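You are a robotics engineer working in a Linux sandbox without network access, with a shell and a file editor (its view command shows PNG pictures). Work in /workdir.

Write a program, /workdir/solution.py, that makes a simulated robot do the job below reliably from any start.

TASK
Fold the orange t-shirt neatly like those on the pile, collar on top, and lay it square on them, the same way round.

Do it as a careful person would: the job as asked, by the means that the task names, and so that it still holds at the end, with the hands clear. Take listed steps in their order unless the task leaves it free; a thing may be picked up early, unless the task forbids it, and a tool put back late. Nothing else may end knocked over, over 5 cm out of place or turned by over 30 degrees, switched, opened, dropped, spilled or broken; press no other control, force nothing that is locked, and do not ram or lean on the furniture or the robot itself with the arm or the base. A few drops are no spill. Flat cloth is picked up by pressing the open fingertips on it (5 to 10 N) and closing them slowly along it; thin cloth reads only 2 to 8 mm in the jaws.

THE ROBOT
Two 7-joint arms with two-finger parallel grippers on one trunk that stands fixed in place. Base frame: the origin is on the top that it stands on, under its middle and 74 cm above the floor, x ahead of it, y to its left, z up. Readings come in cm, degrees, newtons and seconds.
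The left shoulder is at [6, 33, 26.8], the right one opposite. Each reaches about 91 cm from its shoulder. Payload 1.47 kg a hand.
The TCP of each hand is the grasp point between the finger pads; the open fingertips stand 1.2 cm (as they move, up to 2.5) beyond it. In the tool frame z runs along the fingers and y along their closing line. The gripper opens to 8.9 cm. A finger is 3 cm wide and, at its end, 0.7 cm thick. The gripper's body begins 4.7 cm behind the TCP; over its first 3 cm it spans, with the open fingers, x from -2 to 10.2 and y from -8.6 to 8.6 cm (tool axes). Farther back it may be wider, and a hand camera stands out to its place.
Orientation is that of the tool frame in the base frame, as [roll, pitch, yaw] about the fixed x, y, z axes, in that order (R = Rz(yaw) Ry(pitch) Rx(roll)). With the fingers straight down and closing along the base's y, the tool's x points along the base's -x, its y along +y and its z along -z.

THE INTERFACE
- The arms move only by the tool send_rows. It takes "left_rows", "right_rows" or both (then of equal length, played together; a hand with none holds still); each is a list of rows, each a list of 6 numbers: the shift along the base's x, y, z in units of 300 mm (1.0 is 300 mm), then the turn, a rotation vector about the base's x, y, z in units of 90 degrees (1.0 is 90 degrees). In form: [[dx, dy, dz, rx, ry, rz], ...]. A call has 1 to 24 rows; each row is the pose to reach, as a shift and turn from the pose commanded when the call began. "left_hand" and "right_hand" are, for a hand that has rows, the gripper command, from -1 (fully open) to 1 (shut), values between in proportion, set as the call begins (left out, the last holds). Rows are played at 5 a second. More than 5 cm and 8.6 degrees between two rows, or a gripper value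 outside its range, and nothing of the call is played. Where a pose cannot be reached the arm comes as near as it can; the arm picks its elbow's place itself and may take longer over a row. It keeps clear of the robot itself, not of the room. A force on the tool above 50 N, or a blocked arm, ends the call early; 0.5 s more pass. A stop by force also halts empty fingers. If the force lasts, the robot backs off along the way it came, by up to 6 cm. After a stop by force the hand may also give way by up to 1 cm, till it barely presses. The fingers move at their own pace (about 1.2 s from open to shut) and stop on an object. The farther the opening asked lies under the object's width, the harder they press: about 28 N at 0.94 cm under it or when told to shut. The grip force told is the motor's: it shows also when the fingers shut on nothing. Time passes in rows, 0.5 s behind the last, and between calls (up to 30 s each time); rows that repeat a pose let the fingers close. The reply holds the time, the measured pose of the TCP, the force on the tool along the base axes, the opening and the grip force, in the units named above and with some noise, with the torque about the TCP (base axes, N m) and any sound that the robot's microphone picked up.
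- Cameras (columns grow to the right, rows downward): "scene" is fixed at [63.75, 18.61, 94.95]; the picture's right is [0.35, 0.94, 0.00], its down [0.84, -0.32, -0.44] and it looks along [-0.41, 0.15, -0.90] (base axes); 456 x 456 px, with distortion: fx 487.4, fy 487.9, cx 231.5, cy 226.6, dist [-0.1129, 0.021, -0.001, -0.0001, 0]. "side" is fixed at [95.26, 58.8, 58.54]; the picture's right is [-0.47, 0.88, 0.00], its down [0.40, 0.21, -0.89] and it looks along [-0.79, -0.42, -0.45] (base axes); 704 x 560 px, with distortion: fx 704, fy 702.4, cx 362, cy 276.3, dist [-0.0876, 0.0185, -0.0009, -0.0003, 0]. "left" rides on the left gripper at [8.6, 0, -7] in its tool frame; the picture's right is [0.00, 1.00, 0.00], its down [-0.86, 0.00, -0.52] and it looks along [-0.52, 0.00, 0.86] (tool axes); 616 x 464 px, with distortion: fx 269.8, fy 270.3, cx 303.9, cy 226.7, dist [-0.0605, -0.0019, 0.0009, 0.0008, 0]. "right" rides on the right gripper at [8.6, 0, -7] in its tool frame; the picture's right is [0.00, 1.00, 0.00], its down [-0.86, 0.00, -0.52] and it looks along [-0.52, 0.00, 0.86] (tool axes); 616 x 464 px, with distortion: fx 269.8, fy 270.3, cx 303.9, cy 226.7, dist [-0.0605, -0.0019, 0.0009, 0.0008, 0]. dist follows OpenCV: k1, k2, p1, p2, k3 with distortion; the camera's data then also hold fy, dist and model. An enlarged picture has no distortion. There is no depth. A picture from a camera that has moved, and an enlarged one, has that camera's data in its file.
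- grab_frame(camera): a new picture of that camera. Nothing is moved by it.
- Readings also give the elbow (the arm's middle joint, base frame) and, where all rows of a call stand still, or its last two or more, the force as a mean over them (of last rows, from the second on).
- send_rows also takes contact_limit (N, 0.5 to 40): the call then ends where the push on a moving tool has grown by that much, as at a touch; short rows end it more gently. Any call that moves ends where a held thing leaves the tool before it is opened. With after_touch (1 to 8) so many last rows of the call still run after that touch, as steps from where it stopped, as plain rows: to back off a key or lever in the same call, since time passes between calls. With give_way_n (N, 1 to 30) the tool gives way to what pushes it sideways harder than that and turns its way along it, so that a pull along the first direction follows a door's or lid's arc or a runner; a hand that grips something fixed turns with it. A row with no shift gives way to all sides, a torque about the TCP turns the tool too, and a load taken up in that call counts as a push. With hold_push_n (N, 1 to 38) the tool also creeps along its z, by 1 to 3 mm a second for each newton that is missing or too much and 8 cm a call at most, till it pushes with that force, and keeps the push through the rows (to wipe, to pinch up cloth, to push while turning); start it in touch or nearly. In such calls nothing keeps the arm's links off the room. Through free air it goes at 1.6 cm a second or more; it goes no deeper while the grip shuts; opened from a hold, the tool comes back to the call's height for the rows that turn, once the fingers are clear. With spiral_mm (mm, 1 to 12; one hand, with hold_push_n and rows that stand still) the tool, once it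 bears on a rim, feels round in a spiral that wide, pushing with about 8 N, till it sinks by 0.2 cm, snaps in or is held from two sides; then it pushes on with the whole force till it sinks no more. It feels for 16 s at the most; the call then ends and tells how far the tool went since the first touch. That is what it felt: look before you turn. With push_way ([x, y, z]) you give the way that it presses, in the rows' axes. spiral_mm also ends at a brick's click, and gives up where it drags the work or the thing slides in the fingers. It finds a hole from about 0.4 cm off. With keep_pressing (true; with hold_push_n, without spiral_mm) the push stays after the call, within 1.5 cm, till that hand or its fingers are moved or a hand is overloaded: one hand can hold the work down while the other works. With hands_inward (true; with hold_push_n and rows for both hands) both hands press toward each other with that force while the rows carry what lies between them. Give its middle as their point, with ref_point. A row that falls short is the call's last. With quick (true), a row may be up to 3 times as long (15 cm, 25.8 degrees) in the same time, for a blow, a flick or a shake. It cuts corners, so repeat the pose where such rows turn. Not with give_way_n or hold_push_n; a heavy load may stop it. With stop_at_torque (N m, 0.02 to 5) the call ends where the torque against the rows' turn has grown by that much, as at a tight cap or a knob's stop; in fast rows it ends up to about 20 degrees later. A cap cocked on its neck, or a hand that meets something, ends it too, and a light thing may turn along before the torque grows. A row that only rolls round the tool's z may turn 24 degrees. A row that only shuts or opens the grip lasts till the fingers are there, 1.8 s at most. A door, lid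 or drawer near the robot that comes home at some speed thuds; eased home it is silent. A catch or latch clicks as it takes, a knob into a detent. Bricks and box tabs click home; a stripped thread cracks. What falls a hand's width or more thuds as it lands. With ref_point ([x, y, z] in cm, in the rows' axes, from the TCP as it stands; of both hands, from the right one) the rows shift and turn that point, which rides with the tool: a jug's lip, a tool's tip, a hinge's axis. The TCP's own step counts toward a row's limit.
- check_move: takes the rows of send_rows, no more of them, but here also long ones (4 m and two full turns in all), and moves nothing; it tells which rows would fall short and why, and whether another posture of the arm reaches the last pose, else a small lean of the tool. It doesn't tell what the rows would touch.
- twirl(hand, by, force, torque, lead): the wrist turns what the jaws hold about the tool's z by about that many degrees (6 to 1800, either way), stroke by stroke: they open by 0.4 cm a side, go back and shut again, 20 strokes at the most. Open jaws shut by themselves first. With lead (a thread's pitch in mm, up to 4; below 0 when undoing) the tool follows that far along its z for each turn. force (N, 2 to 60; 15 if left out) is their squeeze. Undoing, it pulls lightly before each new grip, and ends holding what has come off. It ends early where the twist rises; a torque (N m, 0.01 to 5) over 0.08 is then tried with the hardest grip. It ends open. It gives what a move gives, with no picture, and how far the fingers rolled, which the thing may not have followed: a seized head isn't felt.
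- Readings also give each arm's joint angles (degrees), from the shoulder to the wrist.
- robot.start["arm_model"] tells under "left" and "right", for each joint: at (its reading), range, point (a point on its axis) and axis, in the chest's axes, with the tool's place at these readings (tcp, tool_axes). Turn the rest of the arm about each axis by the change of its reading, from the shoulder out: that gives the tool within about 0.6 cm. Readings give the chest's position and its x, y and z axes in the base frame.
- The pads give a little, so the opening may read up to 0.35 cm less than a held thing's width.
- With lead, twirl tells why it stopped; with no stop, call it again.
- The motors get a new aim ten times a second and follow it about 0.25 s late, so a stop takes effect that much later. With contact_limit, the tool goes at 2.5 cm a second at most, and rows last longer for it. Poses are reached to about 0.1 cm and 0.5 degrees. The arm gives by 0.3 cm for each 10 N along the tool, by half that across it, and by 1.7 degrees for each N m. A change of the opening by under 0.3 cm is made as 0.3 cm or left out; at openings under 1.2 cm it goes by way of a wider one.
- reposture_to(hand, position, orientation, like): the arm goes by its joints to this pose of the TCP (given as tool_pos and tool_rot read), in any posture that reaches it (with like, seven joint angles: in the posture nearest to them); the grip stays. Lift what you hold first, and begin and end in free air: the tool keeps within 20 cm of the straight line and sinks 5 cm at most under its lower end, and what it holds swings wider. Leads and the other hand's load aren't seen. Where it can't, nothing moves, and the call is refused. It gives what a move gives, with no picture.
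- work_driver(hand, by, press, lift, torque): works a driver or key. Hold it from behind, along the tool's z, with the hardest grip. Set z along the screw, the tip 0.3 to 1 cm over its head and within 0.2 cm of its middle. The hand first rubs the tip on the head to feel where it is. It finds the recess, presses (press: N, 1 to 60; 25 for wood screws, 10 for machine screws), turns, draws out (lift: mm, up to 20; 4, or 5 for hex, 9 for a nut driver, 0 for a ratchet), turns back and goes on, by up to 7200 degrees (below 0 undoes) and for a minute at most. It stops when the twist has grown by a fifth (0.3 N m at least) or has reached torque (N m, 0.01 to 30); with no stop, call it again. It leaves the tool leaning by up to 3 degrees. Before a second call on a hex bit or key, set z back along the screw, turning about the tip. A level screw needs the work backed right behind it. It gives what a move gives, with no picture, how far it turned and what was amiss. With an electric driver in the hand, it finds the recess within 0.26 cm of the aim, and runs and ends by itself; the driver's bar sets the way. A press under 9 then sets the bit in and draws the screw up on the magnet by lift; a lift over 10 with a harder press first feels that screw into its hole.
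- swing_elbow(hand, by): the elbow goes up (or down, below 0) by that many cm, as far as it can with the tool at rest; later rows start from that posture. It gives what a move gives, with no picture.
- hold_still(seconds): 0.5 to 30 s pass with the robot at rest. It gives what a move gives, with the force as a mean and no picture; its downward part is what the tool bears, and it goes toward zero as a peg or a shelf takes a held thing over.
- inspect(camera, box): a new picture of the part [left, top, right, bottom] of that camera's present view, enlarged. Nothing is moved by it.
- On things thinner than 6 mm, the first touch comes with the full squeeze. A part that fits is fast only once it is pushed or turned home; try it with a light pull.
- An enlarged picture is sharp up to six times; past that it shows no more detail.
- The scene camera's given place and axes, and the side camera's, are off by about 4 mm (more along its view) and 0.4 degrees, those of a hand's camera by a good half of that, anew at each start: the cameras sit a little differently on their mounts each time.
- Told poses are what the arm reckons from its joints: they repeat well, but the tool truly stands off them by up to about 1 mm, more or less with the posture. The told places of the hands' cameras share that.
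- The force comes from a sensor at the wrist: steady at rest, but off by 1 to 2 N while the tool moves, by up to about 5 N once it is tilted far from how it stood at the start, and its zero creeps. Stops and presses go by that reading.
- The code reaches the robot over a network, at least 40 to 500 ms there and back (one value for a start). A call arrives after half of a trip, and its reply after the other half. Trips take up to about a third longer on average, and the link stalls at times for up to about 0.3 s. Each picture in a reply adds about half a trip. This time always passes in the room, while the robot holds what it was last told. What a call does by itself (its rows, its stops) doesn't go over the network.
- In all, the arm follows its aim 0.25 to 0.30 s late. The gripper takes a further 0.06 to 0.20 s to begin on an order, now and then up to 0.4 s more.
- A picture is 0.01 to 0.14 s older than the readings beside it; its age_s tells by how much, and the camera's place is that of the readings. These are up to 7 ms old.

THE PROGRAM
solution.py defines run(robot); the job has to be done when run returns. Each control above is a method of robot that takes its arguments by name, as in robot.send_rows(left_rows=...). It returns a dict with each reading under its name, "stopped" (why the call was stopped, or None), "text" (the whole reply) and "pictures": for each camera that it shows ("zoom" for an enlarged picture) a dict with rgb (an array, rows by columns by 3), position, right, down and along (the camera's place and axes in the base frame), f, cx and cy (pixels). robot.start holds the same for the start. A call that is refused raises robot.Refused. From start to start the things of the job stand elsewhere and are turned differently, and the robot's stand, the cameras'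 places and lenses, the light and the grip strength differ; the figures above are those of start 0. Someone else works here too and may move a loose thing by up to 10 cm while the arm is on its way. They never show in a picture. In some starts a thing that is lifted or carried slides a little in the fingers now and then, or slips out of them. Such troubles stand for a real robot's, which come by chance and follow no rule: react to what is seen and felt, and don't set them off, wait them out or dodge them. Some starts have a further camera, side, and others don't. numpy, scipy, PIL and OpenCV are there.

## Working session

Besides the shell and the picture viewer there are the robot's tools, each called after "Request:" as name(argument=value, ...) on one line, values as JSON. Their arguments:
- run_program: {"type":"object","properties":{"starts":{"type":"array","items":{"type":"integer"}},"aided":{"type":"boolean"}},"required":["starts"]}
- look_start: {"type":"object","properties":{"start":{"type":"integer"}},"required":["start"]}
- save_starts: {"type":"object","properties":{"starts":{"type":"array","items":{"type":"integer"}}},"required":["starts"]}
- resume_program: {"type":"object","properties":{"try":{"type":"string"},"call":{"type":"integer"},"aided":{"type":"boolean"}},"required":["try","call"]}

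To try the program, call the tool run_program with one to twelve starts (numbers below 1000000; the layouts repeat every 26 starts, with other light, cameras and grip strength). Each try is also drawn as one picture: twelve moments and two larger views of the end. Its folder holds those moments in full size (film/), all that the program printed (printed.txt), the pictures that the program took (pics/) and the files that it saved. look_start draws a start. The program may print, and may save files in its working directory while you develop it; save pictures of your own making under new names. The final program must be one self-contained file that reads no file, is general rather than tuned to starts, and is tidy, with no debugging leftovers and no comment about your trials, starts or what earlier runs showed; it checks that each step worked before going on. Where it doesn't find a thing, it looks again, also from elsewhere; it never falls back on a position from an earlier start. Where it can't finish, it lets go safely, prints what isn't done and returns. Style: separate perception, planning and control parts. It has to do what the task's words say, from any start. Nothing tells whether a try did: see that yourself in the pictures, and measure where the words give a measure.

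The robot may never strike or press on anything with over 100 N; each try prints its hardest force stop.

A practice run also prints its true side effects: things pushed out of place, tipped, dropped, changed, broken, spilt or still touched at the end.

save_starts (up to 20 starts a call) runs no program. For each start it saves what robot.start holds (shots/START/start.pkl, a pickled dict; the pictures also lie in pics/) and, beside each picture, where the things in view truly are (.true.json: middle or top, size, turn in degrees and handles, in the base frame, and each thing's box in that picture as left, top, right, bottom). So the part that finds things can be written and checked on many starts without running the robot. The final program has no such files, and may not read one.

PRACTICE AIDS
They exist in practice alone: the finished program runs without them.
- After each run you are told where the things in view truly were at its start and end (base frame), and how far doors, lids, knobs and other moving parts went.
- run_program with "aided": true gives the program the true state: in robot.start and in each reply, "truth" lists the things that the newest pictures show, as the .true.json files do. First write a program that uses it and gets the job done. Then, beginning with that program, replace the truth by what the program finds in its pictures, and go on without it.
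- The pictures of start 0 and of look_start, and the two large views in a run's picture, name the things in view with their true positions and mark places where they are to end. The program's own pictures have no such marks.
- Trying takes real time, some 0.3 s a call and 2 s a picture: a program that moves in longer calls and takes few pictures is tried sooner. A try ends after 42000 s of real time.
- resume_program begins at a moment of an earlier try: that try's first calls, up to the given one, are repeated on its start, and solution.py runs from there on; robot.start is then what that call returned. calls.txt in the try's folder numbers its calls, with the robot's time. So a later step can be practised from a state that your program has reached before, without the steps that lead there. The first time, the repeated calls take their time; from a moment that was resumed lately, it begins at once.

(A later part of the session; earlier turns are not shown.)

Request:
run_program(starts=[70202,71512,72809,74120,75424,76700,78005,79307,80613,81916,83221,84525])

```text
start 70202: the program ran to its end; ended at 128 s after 64 calls; force stops 0; side effects: none; picture: runs/036_start70202/film.png
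truly, at the start (base frame, cm): orange t-shirt middle [18.7, 0.2, 2.8], its own corners (two of the hem, then the upper outer ends) [[28.4, 1.4, 0.1], [19.4, 8.7, 1.8], [33.6, -0.5, 0.1], [7.4, -10.4, 0.1]], the middle of its top edge [12.1, 14.8, 1.3], 18% lying open; folded t-shirt middle [40.6, 32.0, 2.9], turned 42.0 degrees; folded t-shirt middle [40.3, 34.0, 0.9], turned 40.0 degrees
truly, at the end (base frame, cm): orange t-shirt middle [40.5, 31.4, 5.5], its own corners (two of the hem, then the upper outer ends) [[26.7, 37.0, 5.5], [33.4, 45.3, 4.5], [33.6, 36.9, 5.4], [39.6, 41.8, 7.1]], the middle of its top edge [28.5, 43.4, 4.1], 26% lying open; folded t-shirt middle [40.0, 32.8, 2.9], turned 44.0 degrees; folded t-shirt middle [39.2, 34.4, 0.9], turned 42.0 degrees
The shirt lies folded on the pile.

start 71512: the program ran to its end; ended at 129 s after 59 calls; force stops 0; side effects: none; picture: runs/036_start71512/film.png
truly, at the start (base frame, cm): orange t-shirt middle [20.7, 0.4, 2.8], its own corners (two of the hem, then the upper outer ends) [[30.4, 1.1, 0.1], [21.8, 8.8, 1.8], [35.5, -1.1, 0.1], [8.7, -9.6, 0.1]], the middle of its top edge [14.9, 15.4, 1.3], 18% lying open; folded t-shirt middle [43.8, 27.2, 2.9], turned 48.0 degrees; folded t-shirt middle [42.9, 28.7, 0.9], turned 46.0 degrees
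truly, at the end (base frame, cm): orange t-shirt middle [45.3, 26.2, 5.6], its own corners (two of the hem, then the upper outer ends) [[33.3, 30.3, 6.4], [37.3, 37.4, 4.6], [38.7, 29.0, 5.8], [40.9, 34.8, 7.2]], the middle of its top edge [31.4, 36.9, 4.1], 26% lying open; folded t-shirt middle [44.0, 26.9, 2.9], turned 52.0 degrees; folded t-shirt middle [42.6, 27.6, 0.9], turned 50.0 degrees
The shirt lies folded on the pile.

start 72809: the program ran to its end; ended at 135 s after 61 calls; force stops 0; side effects: none; picture: runs/036_start72809/film.png
truly, at the start (base frame, cm): orange t-shirt middle [33.9, 18.4, 2.8], its own corners (two of the hem, then the upper outer ends) [[43.8, 18.8, 0.1], [35.3, 26.8, 1.8], [48.7, 16.4, 0.1], [21.7, 8.8, 0.1]], the middle of its top edge [28.7, 33.6, 1.3], 18% lying open; folded t-shirt middle [64.9, 49.1, 2.9], turned 62.0 degrees; folded t-shirt middle [64.0, 50.4, 0.9], turned 59.0 degrees
truly, at the end (base frame, cm): orange t-shirt middle [66.0, 49.4, 5.4], its own corners (two of the hem, then the upper outer ends) [[50.6, 50.2, 4.3], [56.1, 62.8, 4.4], [59.5, 54.9, 4.9], [57.8, 56.9, 5.8]], the middle of its top edge [50.0, 57.1, 4.1], 27% lying open; folded t-shirt middle [65.0, 49.5, 2.9], turned 62.0 degrees; folded t-shirt middle [64.0, 50.5, 0.9], turned 60.0 degrees
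The shirt lies folded on the pile.

start 74120: the program ran to its end; ended at 148 s after 69 calls; force stops 0; side effects: none; picture: runs/036_start74120/film.png
truly, at the start (base frame, cm): orange t-shirt middle [31.6, 28.6, 2.8], its own corners (two of the hem, then the upper outer ends) [[41.0, 31.5, 0.1], [30.8, 37.1, 1.8], [46.4, 30.4, 0.1], [22.3, 16.2, 0.1]], the middle of its top edge [22.6, 41.8, 1.3], 18% lying open
truly, at the end (base frame, cm): orange t-shirt middle [64.4, 43.2, 5.4], its own corners (two of the hem, then the upper outer ends) [[51.8, 47.3, 6.0], [57.0, 55.5, 5.6], [60.6, 52.3, 5.8], [57.7, 49.2, 5.6]], the middle of its top edge [49.1, 52.7, 4.1], 26% lying open; folded t-shirt middle [63.2, 44.0, 2.9], turned 55.0 degrees; folded t-shirt middle [61.6, 44.6, 0.9], turned 54.0 degrees
The shirt lies folded on the pile.

start 75424: the program ran to its end; ended at 167 s after 70 calls; force stops 0; side effects: none; picture: runs/036_start75424/film.png
truly, at the start (base frame, cm): orange t-shirt middle [38.6, 23.2, 2.8], its own corners (two of the hem, then the upper outer ends) [[48.3, 24.8, 0.1], [38.9, 31.7, 1.8], [53.5, 23.0, 0.1], [27.7, 12.1, 0.1]], the middle of its top edge [31.4, 37.5, 1.3], 18% lying open; folded t-shirt middle [63.3, 46.0, 2.9], turned 41.0 degrees; folded t-shirt middle [63.1, 48.1, 0.9], turned 38.0 degrees
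truly, at the end (base frame, cm): orange t-shirt middle [64.9, 45.8, 5.4], its own corners (two of the hem, then the upper outer ends) [[51.4, 50.5, 5.4], [61.8, 58.1, 4.8], [61.4, 56.6, 4.8], [59.1, 54.6, 6.1]], the middle of its top edge [48.5, 56.6, 4.0], 29% lying open; folded t-shirt middle [63.9, 46.3, 2.9], turned 45.0 degrees; folded t-shirt middle [62.1, 47.4, 0.9], turned 44.0 degrees
The shirt lies folded on the pile.

start 76700: the program ran to its end; ended at 152 s after 61 calls; force stops 0; side effects: none; picture: runs/036_start76700/film.png
truly, at the start (base frame, cm): orange t-shirt middle [34.5, 21.6, 2.8], its own corners (two of the hem, then the upper outer ends) [[44.0, 19.1, 0.1], [38.3, 29.2, 1.8], [48.1, 15.4, 0.1], [20.0, 16.0, 0.1]], the middle of its top edge [33.9, 37.6, 1.3], 18% lying open; folded t-shirt middle [63.4, 52.5, 2.9], turned 47.0 degrees; folded t-shirt middle [62.5, 54.2, 0.9], turned 44.0 degrees
truly, at the end (base frame, cm): orange t-shirt middle [63.6, 51.3, 5.4], its own corners (two of the hem, then the upper outer ends) [[50.1, 55.0, 4.5], [57.8, 67.9, 4.4], [59.3, 57.8, 5.3], [56.6, 59.5, 6.3]], the middle of its top edge [49.6, 61.7, 4.1], 27% lying open; folded t-shirt middle [63.1, 52.2, 2.9], turned 50.0 degrees; folded t-shirt middle [61.6, 53.1, 0.9], turned 48.0 degrees
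The shirt lies folded on the pile.

start 78005: the program ran to its end; ended at 119 s after 57 calls; force stops 0; side effects: none; picture: runs/036_start78005/film.png
truly, at the start (base frame, cm): orange t-shirt middle [34.0, 15.5, 2.8], its own corners (two of the hem, then the upper outer ends) [[43.0, 11.5, 0.1], [39.0, 22.4, 1.8], [46.4, 7.2, 0.1], [18.8, 12.3, 0.1]], the middle of its top edge [36.0, 31.4, 1.3], 18% lying open; folded t-shirt middle [57.4, 43.3, 2.9], turned 53.0 degrees; folded t-shirt middle [56.1, 44.2, 0.9], turned 50.0 degrees
truly, at the end (base frame, cm): orange t-shirt middle [58.6, 41.9, 5.3], its own corners (two of the hem, then the upper outer ends) [[43.3, 43.9, 4.4], [53.3, 55.8, 4.7], [54.2, 49.3, 4.4], [50.3, 49.6, 5.5]], the middle of its top edge [43.8, 52.0, 4.1], 28% lying open; folded t-shirt middle [58.1, 42.9, 2.9], turned 53.0 degrees
The shirt lies folded on the pile.

start 79307: the program ran to its end; ended at 119 s after 56 calls; force stops 0; side effects: none; picture: runs/036_start79307/film.png
truly, at the start (base frame, cm): orange t-shirt middle [30.6, 19.4, 2.8], its own corners (two of the hem, then the upper outer ends) [[40.2, 21.4, 0.1], [30.5, 27.9, 1.8], [45.5, 19.9, 0.1], [20.2, 7.8, 0.1]], the middle of its top edge [22.8, 33.4, 1.3], 18% lying open; folded t-shirt middle [55.2, 46.0, 2.9], turned 38.0 degrees; folded t-shirt middle [55.1, 48.0, 0.9], turned 35.0 degrees
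truly, at the end (base frame, cm): orange t-shirt middle [56.4, 43.6, 5.3], its own corners (two of the hem, then the upper outer ends) [[44.3, 49.1, 5.4], [53.5, 61.3, 4.5], [54.9, 52.6, 4.5], [48.3, 50.7, 6.0]], the middle of its top edge [45.8, 57.5, 4.1], 28% lying open; folded t-shirt middle [55.7, 44.6, 2.9], turned 40.0 degrees; folded t-shirt middle [55.2, 46.6, 0.9], turned 38.0 degrees
The shirt lies folded on the pile.

start 80613: the program ran to its end; ended at 149 s after 69 calls; force stops 0; side effects: none; picture: runs/036_start80613/film.png
truly, at the start (base frame, cm): orange t-shirt middle [32.2, 28.9, 2.8], its own corners (two of the hem, then the upper outer ends) [[41.9, 30.5, 0.1], [32.6, 37.4, 1.8], [47.2, 28.7, 0.1], [21.3, 17.9, 0.1]], the middle of its top edge [25.2, 43.3, 1.3], 18% lying open; folded t-shirt middle [55.8, 53.5, 2.9], turned 59.0 degrees; folded t-shirt middle [54.7, 54.5, 0.9], turned 56.0 degrees
truly, at the end (base frame, cm): orange t-shirt middle [56.8, 51.3, 5.4], its own corners (two of the hem, then the upper outer ends) [[42.1, 52.5, 4.9], [47.8, 62.7, 5.1], [52.1, 60.2, 6.0], [48.3, 56.6, 6.2]], the middle of its top edge [40.7, 57.3, 4.1], 27% lying open; folded t-shirt middle [55.7, 52.9, 2.9], turned 60.0 degrees; folded t-shirt middle [54.4, 53.8, 0.9], turned 59.0 degrees
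The shirt lies folded on the pile.

start 81916: the program ran to its end; ended at 130 s after 62 calls; force stops 0; side effects: none; picture: runs/036_start81916/film.png
truly, at the start (base frame, cm): orange t-shirt middle [35.5, 18.3, 2.8], its own corners (two of the hem, then the upper outer ends) [[44.7, 15.0, 0.1], [39.9, 25.6, 1.8], [48.4, 11.0, 0.1], [20.5, 13.9, 0.1]], the middle of its top edge [36.1, 34.3, 1.3], 18% lying open; folded t-shirt middle [62.7, 48.5, 2.9], turned 35.0 degrees; folded t-shirt middle [62.4, 50.2, 0.9], turned 32.0 degrees
truly, at the end (base frame, cm): orange t-shirt middle [63.2, 46.3, 5.4], its own corners (two of the hem, then the upper outer ends) [[49.3, 51.0, 4.5], [60.8, 62.0, 4.4], [59.5, 51.9, 4.6], [59.3, 56.6, 6.2]], the middle of its top edge [52.2, 60.5, 4.1], 27% lying open; folded t-shirt middle [62.8, 47.4, 2.9], turned 39.0 degrees; folded t-shirt middle [62.4, 49.4, 0.9], turned 37.0 degrees
The shirt lies folded on the pile.

start 83221: the program ran to its end; ended at 130 s after 60 calls; force stops 0; side effects: none; picture: runs/036_start83221/film.png
truly, at the start (base frame, cm): orange t-shirt middle [33.7, 19.7, 2.8], its own corners (two of the hem, then the upper outer ends) [[43.3, 21.6, 0.1], [33.7, 28.1, 1.8], [48.6, 20.1, 0.1], [23.2, 8.1, 0.1]], the middle of its top edge [26.0, 33.7, 1.3], 18% lying open; folded t-shirt middle [64.5, 46.6, 2.9], turned 51.0 degrees; folded t-shirt middle [63.3, 47.7, 0.9], turned 48.0 degrees
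truly, at the end (base frame, cm): orange t-shirt middle [64.9, 45.3, 5.4], its own corners (two of the hem, then the upper outer ends) [[50.7, 48.2, 4.8], [56.1, 58.4, 5.0], [58.0, 49.2, 4.4], [61.4, 54.6, 6.5]], the middle of its top edge [50.8, 56.1, 4.1], 26% lying open; folded t-shirt middle [64.4, 46.1, 2.9], turned 52.0 degrees; folded t-shirt middle [62.8, 46.8, 0.9], turned 51.0 degrees
The shirt lies folded on the pile.

start 84525: the program ran to its end; ended at 174 s after 69 calls; force stops 0; side effects: none; picture: runs/036_start84525/film.png
truly, at the start (base frame, cm): orange t-shirt middle [33.7, 24.7, 2.8], its own corners (two of the hem, then the upper outer ends) [[42.8, 28.4, 0.1], [32.1, 33.0, 1.8], [48.3, 27.9, 0.1], [25.6, 11.4, 0.1]], the middle of its top edge [23.5, 37.0, 1.3], 18% lying open; folded t-shirt middle [64.0, 44.6, 2.9], turned 47.0 degrees; folded t-shirt middle [63.1, 46.2, 0.9], turned 45.0 degrees
truly, at the end (base frame, cm): orange t-shirt middle [65.8, 44.1, 5.3], its own corners (two of the hem, then the upper outer ends) [[51.0, 47.9, 5.2], [56.9, 56.0, 4.4], [59.1, 50.8, 4.5], [60.9, 52.7, 5.9]], the middle of its top edge [52.2, 55.9, 4.1], 27% lying open; folded t-shirt middle [64.1, 44.2, 2.9], turned 49.0 degrees
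The shirt lies folded on the pile.
```

```bash
cd /workdir && cat dev/fin2.py && python3 dev/fin2.py 036 70202:40.0,32.8,44 71512:44.0,26.9,52 72809:65.0,49.5,62 74120:63.2,44.0,55 75424:63.9,46.3,45 76700:63.1,52.2,50 78005:58.1,42.9,53 79307:55.7,44.6,40 80613:55.7,52.9,60 81916:62.8,47.4,39 83221:64.4,46.1,52 84525:64.1,44.2,49
```

```text
# ortho view of the last left picture in the pile's true end frame: fin2.py round start:x,y,turn ...
import sys; sys.path.insert(0,'dev')
from pt import *
def view(d,x,y,t,S=10,z=5.6,idx=-1):
    f=sorted(glob.glob(f'{d}/pics/*_left.png'))[idx]; p=geo.load(f[:-4])
    P=Pile((BENCH_AXES.T@vec(x,y,0))[:2],t-45,27.3,35.2)
    a,c=np.meshgrid(np.arange(-25,25,1/S),np.arange(-21,21,1/S),indexing='ij')
    pts=P.centre+a[...,None]*heading(P.yaw)+c[...,None]*heading(P.yaw+90)
    col,row=project(p,np.concatenate([pts,np.full(a.shape+(1,),z)],-1)); im=cv2.remap(p['rgb'],col,row,cv2.INTER_CUBIC)
    im=np.clip(im.astype(float)*215/np.percentile(im[...,0],97),0,255).astype(np.uint8)[:,:,::-1].copy()
    for g,cl in((0,(255,80,0)),(2.5,(0,0,255))): cv2.rectangle(im,(int((21-13.65-g)*S),int((25-17.6-g)*S)),(int((21+13.65+g)*S),int((25+17.6+g)*S)),cl,1)
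    print(d,'overhangs collar,fold,near,far',tr(lambda:r(find_overhangs(p,P))))
    cv2.putText(im,d[5:],(4,14),0,.5,(0,0,0),1); return im
I=[]
for a in sys.argv[2:]:
    k,v=a.split(':'); I.append(view(f'runs/{sys.argv[1]}_start{k}',*map(float,v.split(','))))
n=4 if len(I) in(4,7,8,11,12) else 5 if len(I) in (5,10) else 3
while len(I)%n: I.append(I[0]*0)
cv2.imwrite('out/a.png',np.vstack([np.hstack(I[i:i+n]) for i in range(0,len(I),n)]))
runs/036_start70202 overhangs collar,fold,near,far [-0.6, 0.7, 0.1, -0.8]
runs/036_start71512 overhangs collar,fold,near,far [-0.3, 0.5, -0.4, 0.6]
runs/036_start72809 overhangs collar,fold,near,far [1.2, -0.0, -0.0, 1.0]
runs/036_start74120 overhangs collar,fold,near,far [0.4, 0.5, -0.3, 0.9]
runs/036_start75424 overhangs collar,fold,near,far [1.3, 0.5, 1.0, 0.9]
runs/036_start76700 overhangs collar,fold,near,far [0.1, 0.4, 0.7, 0.9]
runs/036_start78005 overhangs collar,fold,near,far [0.7, 0.2, 1.7, 0.4]
runs/036_start79307 overhangs collar,fold,near,far [0.3, 0.5, 1.4, 1.3]
runs/036_start80613 overhangs collar,fold,near,far [-0.8, 0.9, 2.0, -0.6]
runs/036_start81916 overhangs collar,fold,near,far [0.7, 0.3, 1.3, 0.3]
runs/036_start83221 overhangs collar,fold,near,far [0.1, 0.0, 0.0, -0.6]
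runs/036_start84525 overhangs collar,fold,near,far [0.9, 0.1, -0.9, 1.5]
```

View /workdir/out/a.png

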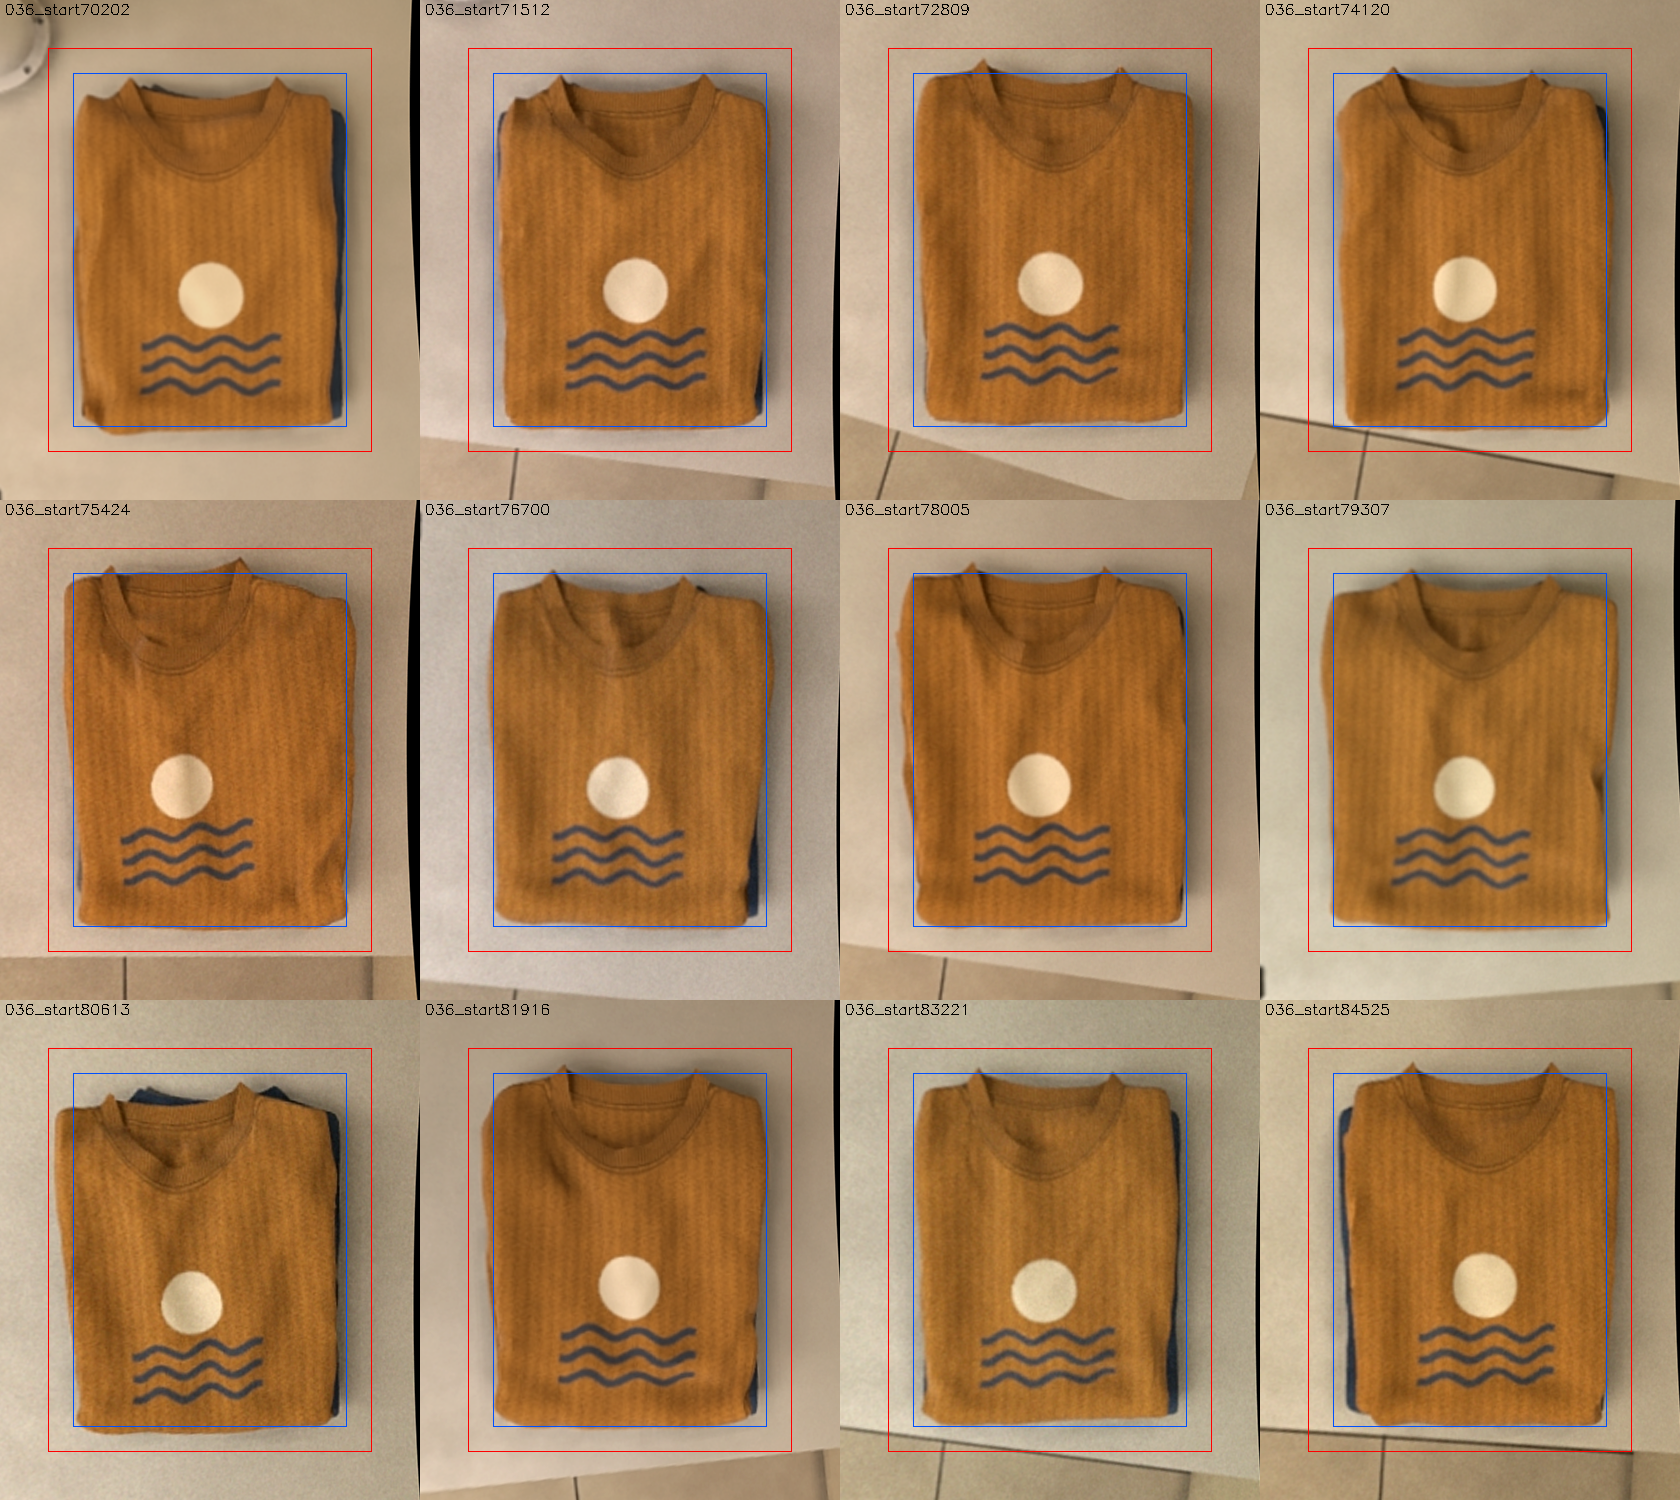

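```bash
cd /workdir && cat > dev/col.py <<'E'
import numpy as np,sys
D={70202:([40.5,31.4],[28.5,43.4],[40.0,32.8,44]),71512:([45.3,26.2],[31.4,36.9],[44,26.9,52]),72809:([66,49.4],[50,57.1],[65,49.5,62]),
74120:([64.4,43.2],[49.1,52.7],[63.2,44,55]),75424:([64.9,45.8],[48.5,56.6],[63.9,46.3,45]),76700:([63.6,51.3],[49.6,61.7],[63.1,52.2,50]),
78005:([58.6,41.9],[43.8,52],[58.1,42.9,53]),79307:([56.4,43.6],[45.8,57.5],[55.7,44.6,40]),80613:([56.8,51.3],[40.7,57.3],[55.7,52.9,60]),
81916:([63.2,46.3],[52.2,60.5],[62.8,47.4,39]),83221:([64.9,45.3],[50.8,56.1],[64.4,46.1,52]),84525:([65.8,44.1],[52.2,55.9],[64.1,44.2,49])}
for k,(m,c,p) in D.items():
    a=np.radians(p[2]); n=np.array([np.cos(a),np.sin(a)])
    print(k,'collar vs pile %.1f  vs own middle %.1f'%((np.array(c)-p[:2])@n,(np.array(c)-m)@n))
E
python3 dev/col.py; sed -n 354,560p solution.py
```

```text
70202 collar vs pile -0.9  vs own middle -0.3
71512 collar vs pile 0.1  vs own middle -0.1
72809 collar vs pile -0.3  vs own middle -0.7
74120 collar vs pile -1.0  vs own middle -1.0
75424 collar vs pile -3.6  vs own middle -4.0
76700 collar vs pile -1.4  vs own middle -1.0
78005 collar vs pile -1.3  vs own middle -0.8
79307 collar vs pile 0.7  vs own middle 0.8
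80613 collar vs pile -3.7  vs own middle -2.9
81916 collar vs pile 0.0  vs own middle 0.4
83221 collar vs pile -0.5  vs own middle -0.2
84525 collar vs pile 1.0  vs own middle -0.0
    near = (across < 0) & (np.abs(along) < pile.length / 2 - 3.5)
    if outline.real.mean() < 0.85 or not near.any():
        raise Trouble("the folded shirt is not wholly in view")
    reach = vec(-along.min(), along.max(), -across.min(), across.max())
    side = np.percentile(across[near], 70)
    return Fit(reach - np.repeat([pile.length, pile.width], 2) / 2, side, side - across[near].min(),
               along[near][across[near].argmin()])


# ------------------------------------------------------------------------------------------------ planning
#
# A hand's pose is [u, v, z, yaw, lean toward u, lean toward v]. The place is that of the TCP and the yaw the
# azimuth of the tool's x, both with the fingers down. The lean then tips the fingers that way by so many degrees,
# about the pinched cloth.

DOWN = vec(0, 0, -1)
CAMERA_OFFSET = vec(8.6, 0, -7)
HAND_LENGTH, WRIST_OFFSET, WRIST_REACH, MOST_LEAN = 24.7, 7.6, 62.0, 66.0
FINGER_WIDTH, PINCH_DEPTH = 3.0, 1.0
TIGHTEST_ARC = 25.0
PINCH_ZONE = vec((9, 47), (24, 50))  # the far corners of the patch where the hem and the cross fold are pinched


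def fingertip_reach(opening):
    """How far the fingertips stand beyond the TCP."""
    return 2.54 - 5.5 * (1 - np.sqrt(1 - ((opening - 1.7) / 11) ** 2))


def tilt(lean):
    return Rotation.from_rotvec([lean[1], -lean[0], 0], degrees=True).as_matrix()


def orientation(yaw, lean):
    x = at(heading(yaw), 0)
    return tilt(lean) @ np.stack([x, np.cross(DOWN, x), DOWN], 1)


@dataclass(frozen=True)
class Arm:
    """What one arm can reach, and the poses that suit it."""
    shoulder: np.ndarray

    def bearing(self, point):
        return azimuth(point[:2] - self.shoulder[:2])

    def pose(self, point, z, yaw, lean=(0, 0)):
        """A pose whose yaw is counted within half a turn of the arm's bearing, as its last joint needs."""
        bearing = self.bearing(point)
        return np.r_[point[:2], z, bearing + wrap(yaw - bearing), lean]

    def pose_of(self, position, axes):
        """The pose that gives the tool this position and these axes."""
        lean = unit(axes[:2, 2]) * np.degrees(np.arccos(np.clip(-axes[2, 2], -1, 1)))
        upright = tilt(-lean) @ axes[:, 0]
        place = position + PINCH_DEPTH * (axes[:, 2] - DOWN)
        return self.pose(place, place[2], azimuth(upright), lean)

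    def grip_yaw(self, grip):
        """Of the two yaws that raise this ridge, the one with the camera away from the arm."""
        bearing = self.bearing(grip.point)
        return bearing + (grip.ridge - bearing + 90) % 180 - 90

    def view(self, point, z, yaw, lean=17):
        """The pose that holds the camera at height z over the point, looking nearly straight down."""
        axes = orientation(yaw, lean * heading(yaw))
        return self.pose_of(at(point, z) - axes @ CAMERA_OFFSET, axes)

    def touching(self, point, z, yaw, opening, lean=0):
        """The pose in which the open fingertips, leaning toward the camera's side, stand at height z."""
        axes = orientation(yaw, lean * heading(yaw))
        tips = at(point, z + FINGER_WIDTH / 2 * abs(axes[2, 0]))
        return self.pose_of(tips - fingertip_reach(opening) * axes[:, 2], axes)

    def kept_above(self, pose, z, opening):
        """The pose, raised where leaning for reach would dip a corner of the open fingertips under height z."""
        position, axes = self.frame(pose)
        corner = vec(FINGER_WIDTH, opening, 0) / 2 * -np.sign(axes[2]) + vec(0, 0, fingertip_reach(opening))
        return shifted(pose, z=max(0.0, z - position[2] - axes[2] @ corner))

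    def needed_lean(self, pose):
        """The least further lean away from the shoulder that brings the pose within reach."""
        outward = heading(self.bearing(pose))

        def reaches(degrees):
            fingers = orientation(pose[3], pose[4:] + degrees * outward)[:, 2]
            flange = pose[:3] + PINCH_DEPTH * DOWN - (HAND_LENGTH + PINCH_DEPTH) * fingers - self.shoulder
            axial = flange @ fingers
            return np.hypot(axial, np.linalg.norm(flange - axial * fingers) - WRIST_OFFSET) <= WRIST_REACH

        low, high = 0.0, 0.0 if reaches(0) else max(0.0, MOST_LEAN - pose[4:] @ outward)
        while high - low > 0.3:
            middle = (low + high) / 2
            low, high = (low, middle) if reaches(middle) else (middle, high)
        return high * outward

    def tipped(self, pose, lean):
        """The pose with a further lean, turned about the pinched cloth."""
        axes = tilt(lean) @ self.frame(pose)[1]
        return self.pose_of(pose[:3] - PINCH_DEPTH * (axes[:, 2] - DOWN), axes)

    def frame(self, pose):
        """The tool's position and axes for a pose."""
        axes = orientation(pose[3], pose[4:] + self.needed_lean(pose))
        return pose[:3] - PINCH_DEPTH * (axes[:, 2] - DOWN), axes


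def shifted(pose, u=0.0, v=0.0, z=0.0):
    return pose + vec(u, v, z, 0, 0, 0)


def pushed(pile, distance, turn):
    """The pile after a push of that distance across it, along an arc that turns it by `turn`."""
    chord = distance * np.sinc(turn / 360) * heading(pile.yaw + 90 + turn / 2)
    return replace(pile, centre=pile.centre + chord, yaw=pile.yaw + turn)


def well_placed(pile, right_arm, slack=0.0):
    """Whether the pile is clear of the pinches, yet the right hand gets along it without leaning far."""
    ends = (-pile.length / 2, pile.length + PILE_HEIGHT + 1, 50), (pile.length / 2 - 2, PILE_HEIGHT + 4.5, 34)
    reached = all(np.linalg.norm(right_arm.needed_lean(right_arm.pose(pile.point(along, -pile.width / 4), z, 90)))
                  <= limit + 3 * slack for along, z, limit in ends)
    return reached and pile.local(PINCH_ZONE)[1].max() < slack - pile.width / 2


def plan_fetch(pile, right_arm):
    """The smallest push, as distance and turn, after which the pile is well placed."""
    pushes = [(distance, turn) for distance in range(-25, 17) for turn in range(-15, 31, 3)
              if abs(np.radians(turn)) * TIGHTEST_ARC <= abs(distance)]
    for distance, turn in sorted(pushes, key=lambda push: abs(push[0]) + 0.08 * abs(push[1])):
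        if well_placed(pushed(pile, distance, turn), right_arm):
            return distance, turn
    raise Trouble("the pile lies out of reach")


def plan_return(pile, home):
    """The push that takes the pile back toward where it was; the pile turns a third farther than the fingers."""
    turn = 0.75 * wrap(home.yaw - pile.yaw)
    distance = (home.centre - pile.centre) @ heading(pile.yaw + 90 + turn / 2)
    limit = np.degrees(abs(distance) / TIGHTEST_ARC)
    return distance, float(np.clip(turn, -limit, limit))


# ------------------------------------------------------------------------------------------------- control

OPEN = 8.9
ONE_LAYER, TWO_LAYERS, FOUR_LAYERS = 0.12, 0.28, 0.52  # the least that a ridge of so much cloth reads in the jaws
GIVE = 0.03  # cm by which the arm yields to a newton
MOST_ROWS, ROW_TURN, MOST_BREAKS = 24, 22.0, 3


class Hands:
    """Moves both hands through poses in bench axes and keeps the newest readings."""

    def __init__(self, robot):
        self.robot = robot
        self.readings = dict(robot.start)
        chest, models = np.asarray(robot.start["chest position"]), robot.start["arm_model"]
        self.arms = {hand: Arm(BENCH_AXES.T @ (chest + models[hand]["point"][1])) for hand in HANDS}
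        self.yaw_per_joint = {hand: -np.dot(models[hand]["axis"][-1], models[hand]["tool_axes"][2]) for hand in HANDS}
        self.aim = {hand: self.measured(hand) for hand in HANDS}

    def measured(self, hand):
        """The hand's pose, with the yaw counted the way round that its last joint is wound."""
        axes = Rotation.from_euler("xyz", self.readings[hand + "_tool_rot"], degrees=True).as_matrix()
        pose = self.arms[hand].pose_of(BENCH_AXES.T @ self.readings[hand + "_tool_pos"], BENCH_AXES.T @ axes)
        wound = self.arms[hand].bearing(pose) + self.yaw_per_joint[hand] * self.readings[hand + "_joint angles"][-1]
        return np.r_[pose[:3], wound + wrap(pose[3] - wound), pose[4:]]

    def force(self, hand):
        return BENCH_AXES.T @ self.readings[hand + "_contact_force"]

    def opening(self, hand):
        return self.readings[hand + "_grip_width"]

    def look(self, camera):
        reply = self.robot.grab_frame(camera=camera)
        self.readings.update(reply)
        return reply["pictures"][camera]

    def move(self, *legs, openings=None, **options):
        """Play legs in turn. A leg is (poses by hand, cm a row), or a number of rows at rest.

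        Where a row falls short, as when the arms come close, the move goes on from there toward the next one.
        """
        openings = openings or {}
        hands = [hand for hand in HANDS
                 if hand in openings or any(hand in leg[0] for leg in legs if not isinstance(leg, int))]
        holding = [hand for hand in HANDS if self.holds(hand) and hand not in openings]
        grips = {hand + "_hand": float(1 - 2 * width / OPEN) for hand, width in openings.items()}
        rows, breaks = self._rows(hands, legs), 0
        while rows:
            steps = self._steps(hands, rows)
            count = len(steps[hands[0] + "_rows"])
            stop = self._send(**steps, **grips, **(options or {"quick": True}))
            misses = [max(np.linalg.norm((self.measured(hand) - row[hand])[:3]) for hand in hands)
                      for row in rows[:count]]
            if stop or misses[-1] > 2.5:
                self.aim.update({hand: self.measured(hand) for hand in hands})
                breaks += 1
                if breaks > MOST_BREAKS or stop and "left the tool" not in stop:
                    raise Stopped(f"a move ended early ({stop or 'out of reach'})")
                rows = self._rows(hands, [(row, 7) for row in rows[int(np.argmin(misses)) + 1:] or rows[-1:]])
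            else:
                self.aim.update(rows[count - 1])
                rows = rows[count:]
            if not all(map(self.holds, holding)):
                raise Trouble("the shirt slipped from the fingers")
```

```bash
cd /workdir && sed -n 560,735p solution.py; cat dev/after.py; ls dev; ls runs | tail -60; ls runs/036_start75424/pics
```

```text
                raise Trouble("the shirt slipped from the fingers")

    def _steps(self, hands, rows):
        """As many of the rows as one call takes, in that call's terms."""
        starts = {hand: self.arms[hand].frame(self.aim[hand]) for hand in hands}
        steps = {hand: [self._step(starts[hand], self.arms[hand].frame(row[hand])) for row in rows[:MOST_ROWS]]
                 for hand in hands}
        turns = np.max([np.linalg.norm(np.array(steps[hand])[:, 3:], axis=1) for hand in hands], 0)
        count = int(np.argmax(np.r_[turns, 2] > 1.7))
        return {hand + "_rows": [step.tolist() for step in steps[hand][:count]] for hand in hands}

    def _rows(self, hands, legs):
        rows = [{hand: self.aim[hand] for hand in hands}]
        for leg in legs:
            last = rows[-1]
            if isinstance(leg, int):
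                rows += [last] * leg
                continue
            change = {hand: leg[0].get(hand, last[hand]) - last[hand] for hand in hands}
            count = max(max(np.linalg.norm(d[:3]) / leg[1], np.linalg.norm(d[3:]) / ROW_TURN) for d in change.values())
            count = max(1, int(np.ceil(count - 0.05)))
            for k in range(1, count + 1):
                rows += self._halved(rows[-1], {hand: last[hand] + change[hand] * k / count for hand in hands})
        return rows[1:]

    def _halved(self, before, after):
        """The row `after`, preceded by more where leaning for reach would turn a hand too fast."""
        turns = [self._step(self.arms[hand].frame(before[hand]), self.arms[hand].frame(after[hand]))[3:]
                 for hand in after]
        apart = max(np.linalg.norm(after[hand] - before[hand]) for hand in after)
        if max(map(np.linalg.norm, turns)) * 90 < 25 or apart < 0.1:
            return [after]
        middle = {hand: (before[hand] + after[hand]) / 2 for hand in after}
        return self._halved(before, middle) + self._halved(middle, after)

    @staticmethod
    def _step(start, end):
        turn = Rotation.from_matrix(end[1] @ start[1].T).as_rotvec(degrees=True)
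        return np.r_[BENCH_AXES @ (end[0] - start[0]) / 30, BENCH_AXES @ turn / 90]

    def _send(self, **arguments):
        """One call; tells why it stopped, if it did."""
        try:
            reply = self.robot.send_rows(**arguments)
        except self.robot.Refused as refusal:
            return f"refused: {refusal}"
        self.readings.update(reply)
        return reply["stopped"] or ""

    def raised(self, hands, by):
        return {hand: shifted(self.aim[hand], z=by) for hand in hands}

    def feel(self, poses):
        """Move slowly to the poses; tells whether something was in the way."""
        try:
            self.move((poses, 1), contact_limit=10)
        except Stopped:
            return True
        return False

    def press(self, poses, opening, newtons, approach=()):
        """Set the open fingertips down on cloth; in these poses they just touch it."""
        def above(gap):
            return {hand: shifted(pose, z=gap) for hand, pose in poses.items()}

        unloaded = {hand: self.force(hand)[2] for hand in poses}
        self.move(*approach, (above(7), 12), (above(1.5), 6), (above(-GIVE * newtons), 2),
                  openings=dict.fromkeys(poses, opening))
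        before = dict.fromkeys(poses, -np.inf)
        for _ in range(10):
            pushes = {hand: self.force(hand)[2] - unloaded[hand] for hand in poses}
            missing = {hand: newtons - push for hand, push in pushes.items() if not -4 < newtons - push < 2.5}
            if not missing:
                return
            yielding = {hand: lack > 0 and pushes[hand] < max(1, before[hand] + 1) for hand, lack in missing.items()}
            self.move(({hand: shifted(self.aim[hand], z=-0.45 if yielding[hand] else -1.2 * GIVE * lack)
                        for hand, lack in missing.items()}, 2))
            before = pushes
        raise Trouble("the fingertips found nothing firm to press on")

    def pinch(self, hand, pose, opening):
        """Raise a ridge of single cloth, easing upward as the closing fingers grow longer."""
        self.press({hand: pose}, opening, 6.5)
        rises = [0.3 * (fingertip_reach(max(1.7, opening - 1.5 * k)) - fingertip_reach(opening))
                 for k in range(1, int(opening / 1.5) + 3)]
        self.move(*[(self.raised([hand], rise), 2) for rise in rises], (self.raised([hand], 3), 3), openings={hand: 0})

    def pinch_layers(self, poses, approach=(), newtons=8.0):
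        """Raise a tall ridge of all the layers, under a steady push."""
        self.press(poses, OPEN, newtons, approach)
        self.move(3, openings=dict.fromkeys(poses, 0), hold_push_n=newtons, push_way=DOWN.tolist())
        self.aim.update({hand: shifted(self.measured(hand), z=-GIVE * newtons) for hand in poses})
        self.move((self.raised(poses, 3), 3), openings=dict.fromkeys(poses, 0))

    def holds(self, hand):
        return ONE_LAYER < self.opening(hand) < 1.5

    def release(self, hands, *then, opening=5.0):
        """Open the hands and draw them back along their fingers."""
        back = {hand: shifted(self.aim[hand], *-8 * self.arms[hand].frame(self.aim[hand])[1][:, 2]) for hand in hands}
        self.move(3, (back, 8), *then, openings=dict.fromkeys(hands, opening))


# ------------------------------------------------------------------------------------------------- the job

PARKED = vec(41, 0)
MOST_OVERHANG, MOST_BULGE = 2.5, 1.5
PUSH_PLACES = (2.1, 0.35), (3.6, 0.7)  # how far from the pile and how high over the bench the fingers come down

# Where the shirt is gripped, and how far apart such grips are when the cloth between them is straight.
HEM_INSET, SHOULDER_OUTSET, STRIP_INSET = 10.6, 7.0, 5.7
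SLEEVE_TO_SLEEVE, SLEEVE_TO_HEM, SHOULDER_TO_HEM = 60.0, 56.2, 62.3

# The right hand takes the strip leaning as it must over the pile, so that it does not twist the cloth on the way.
# Its pinch is thus unlike the left hand's, which the trims make up for.
STRIP_LEAN, STRIP_STRETCH, LAYING_PITCH = 42.0, 1.6, 22.0
PINCH_YAW_TRIM, LAYING_YAW_TRIM, LAYING_SIDE_TRIM = -0.6, 2.0, -0.45


class Job:
    def __init__(self, robot):
        self.hands = Hands(robot)
        self.left, self.right = (self.hands.arms[hand] for hand in HANDS)
        self.pile = self.home = None
        self.undone = ["the shirt is not folded on the pile"]

    def do(self):
        heap = self.fetch_pile()
        sleeve_yaw = self.take_sleeves(heap)
        hem_yaw = self.spread_hem(sleeve_yaw)
        self.spread_shoulder(hem_yaw, sleeve_yaw)
        self.tuck_sides()
        self.lay_on_pile(self.take_strip())
        self.return_pile(self.square_up())

    def let_go(self):
        """Lower what is held over the bench, open both hands and lift them clear."""
        hands = self.hands
        holding = {hand: hands.aim[hand] for hand in HANDS if hands.holds(hand)}
        with suppress(Trouble):
            if holding:
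                back = min(0, 30 - max(pose[0] for pose in holding.values()))
                hands.move(({hand: shifted(pose, back, 0, min(0, 14 - pose[2])) for hand, pose in holding.items()}, 4))
        with suppress(Trouble):
            hands.release(HANDS)
            hands.move(({hand: shifted(pose, z=max(0, 28 - pose[2])) for hand, pose in hands.aim.items()}, 8))

    # Looking and gripping

    def find(self, hand, finder, views):
        """Apply a finder to the hand's picture, looking again from the other views while it fails."""
        for view in views:
            with suppress(Trouble):
                return finder(self.hands.look(hand))
            self.hands.move(({hand: view}, 10))
        return finder(self.hands.look(hand))

    def find_nearby(self, hand, finder):
        """The same, with other views a little beside and above the present one."""
        aim = self.hands.aim[hand]
        return self.find(hand, finder, [shifted(aim, 3, -3, 4), shifted(aim, 2, 3, -3)])

    def survey(self, finder, v):
        """Apply a finder to a view from high above the bench, then to views from around that place along it."""
        self.hands.move(({"left": self.left.view(vec(11, 60), 58, 8), "right": self.right.pose(PARKED, 36, 100)}, 12))
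        return self.find("left", finder, [self.left.view(vec(u, v + offset), 55, 8)
                                          for u, offset in ((20, 0), (21, 8), (19, -5))])

    def pinch(self, hand, grip, opening, thickness=0.2):
        """Pinch the shirt; tells whether the hand holds it."""
        arm = self.hands.arms[hand]
        yaw = arm.grip_yaw(grip)
        height = self.pile.under_fingers(grip.point, yaw, opening) + thickness
        self.hands.pinch(hand, arm.touching(grip.point, height, yaw, opening), opening)
        return self.hands.holds(hand)

# the strip, then every look at the folded shirt, one row for each try: after.py round starts...
import sys; sys.path.insert(0,'dev')
exec(open('dev/pre.py').read().split('A=[];B=[]')[0])
def strip(f,S=9):
    p=geo.load(f[:-4]); o=TopView(p,1).shirt(); yaw=o.box_yaw(90); a,c=o.points@heading(yaw),o.points@heading(yaw+90)
    ctr=heading(yaw)*(a.min()+17.6)+heading(yaw+90)*(c.max()+c.min())/2
    a,c=np.meshgrid(np.arange(-22,22,1/S),np.arange(-17.5,17.5,1/S),indexing='ij'); pts=ctr+a[...,None]*heading(yaw)+c[...,None]*heading(yaw+90)
    col,row=project(p,np.concatenate([pts,np.full(a.shape+(1,),1.)],-1)); im=cv2.remap(p['rgb'],col,row,cv2.INTER_CUBIC)
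    return np.clip(im.astype(float)*215/np.percentile(im[...,0],97),0,255).astype(np.uint8)[:,:,::-1].copy()
R=[]
for k in sys.argv[2:]:
    fs=sorted(glob.glob(f'runs/{sys.argv[1]}_start{k}/pics/*.png')); i=max(n for n,f in enumerate(fs) if 'right' in f)
    R.append([strip(fs[i])]+[view(f) for f in fs[i+2:]])
n=max(map(len,R)); cv2.imwrite('out/a.png',np.vstack([np.hstack(x+[x[0]*0]*(n-len(x))) for x in R]))
after.py
body1.py
body2.py
body3.py
brief.py
build.py
build6.py
bulge.py
cat.py
cloth.py
col.py
dip.py
e1.py
e2.py
e3.py
e6.py
fin.py
fin2.py
gap.py
geo.py
heap.pk
hems.py
hm.py
jit.py
k1.py
kin.py
last.py
lib0.py
lib1.py
lrun.py
m.py
mkheap.py
mock0.py
mont.py
need.py
o1.py
open.py
ortho.py
pre.py
pt.py
reach.py
regress.py
res.py
res2.py
seq.py
slide.py
sol_r24_final.py
sol_r30_final.py
sol_r33_final.py
sol_r36_final.py
sol_r6.py
st0.py
stage.py
strip.py
strip2.py
summ.py
t1.py
t2.py
t3.py
t4.py
test_clear.py
tiles.py
trail.py
v1.py
v2.py
variants.py
world.py
030_start14584
030_start15625
030_start16641
030_start17684
030_start18727
030_start19771
030_start20819
030_start21862
031_start23400
031_start24442
031_start25483
031_start26525
031_start27566
031_start28608
031_start29649
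031_start30693
031_start31734
031_start32776
031_start33818
031_start34861
032_start0
032_start21
032_start29649
032_start4
033_start36409
033_start37450
033_start38497
033_start39543
033_start40560
033_start41621
033_start42652
033_start43704
033_start44740
033_start45773
033_start46805
033_start47856
035_start42652
035_start52002
035_start52012
035_start54602
035_start54612
035_start57202
035_start57212
035_start59802
035_start59812
035_start62402
035_start62412
035_start65012
036_start70202
036_start71512
036_start72809
036_start74120
036_start75424
036_start76700
036_start78005
036_start79307
036_start80613
036_start81916
036_start83221
036_start84525
000_left.json
000_left.png
000_right.json
000_right.png
000_scene.json
000_scene.png
000_side.json
000_side.png
003_left.json
003_left.png
006_left.json
006_left.png
008_left.json
008_left.png
010_left.json
010_left.png
025_left.json
025_left.png
028_left.json
028_left.png
030_left.json
030_left.png
038_right.json
038_right.png
048_left.json
048_left.png
057_right.json
057_right.png
067_right.json
067_right.png
076_left.json
076_left.png
081_left.json
081_left.png
086_left.json
086_left.png
093_left.json
093_left.png
```

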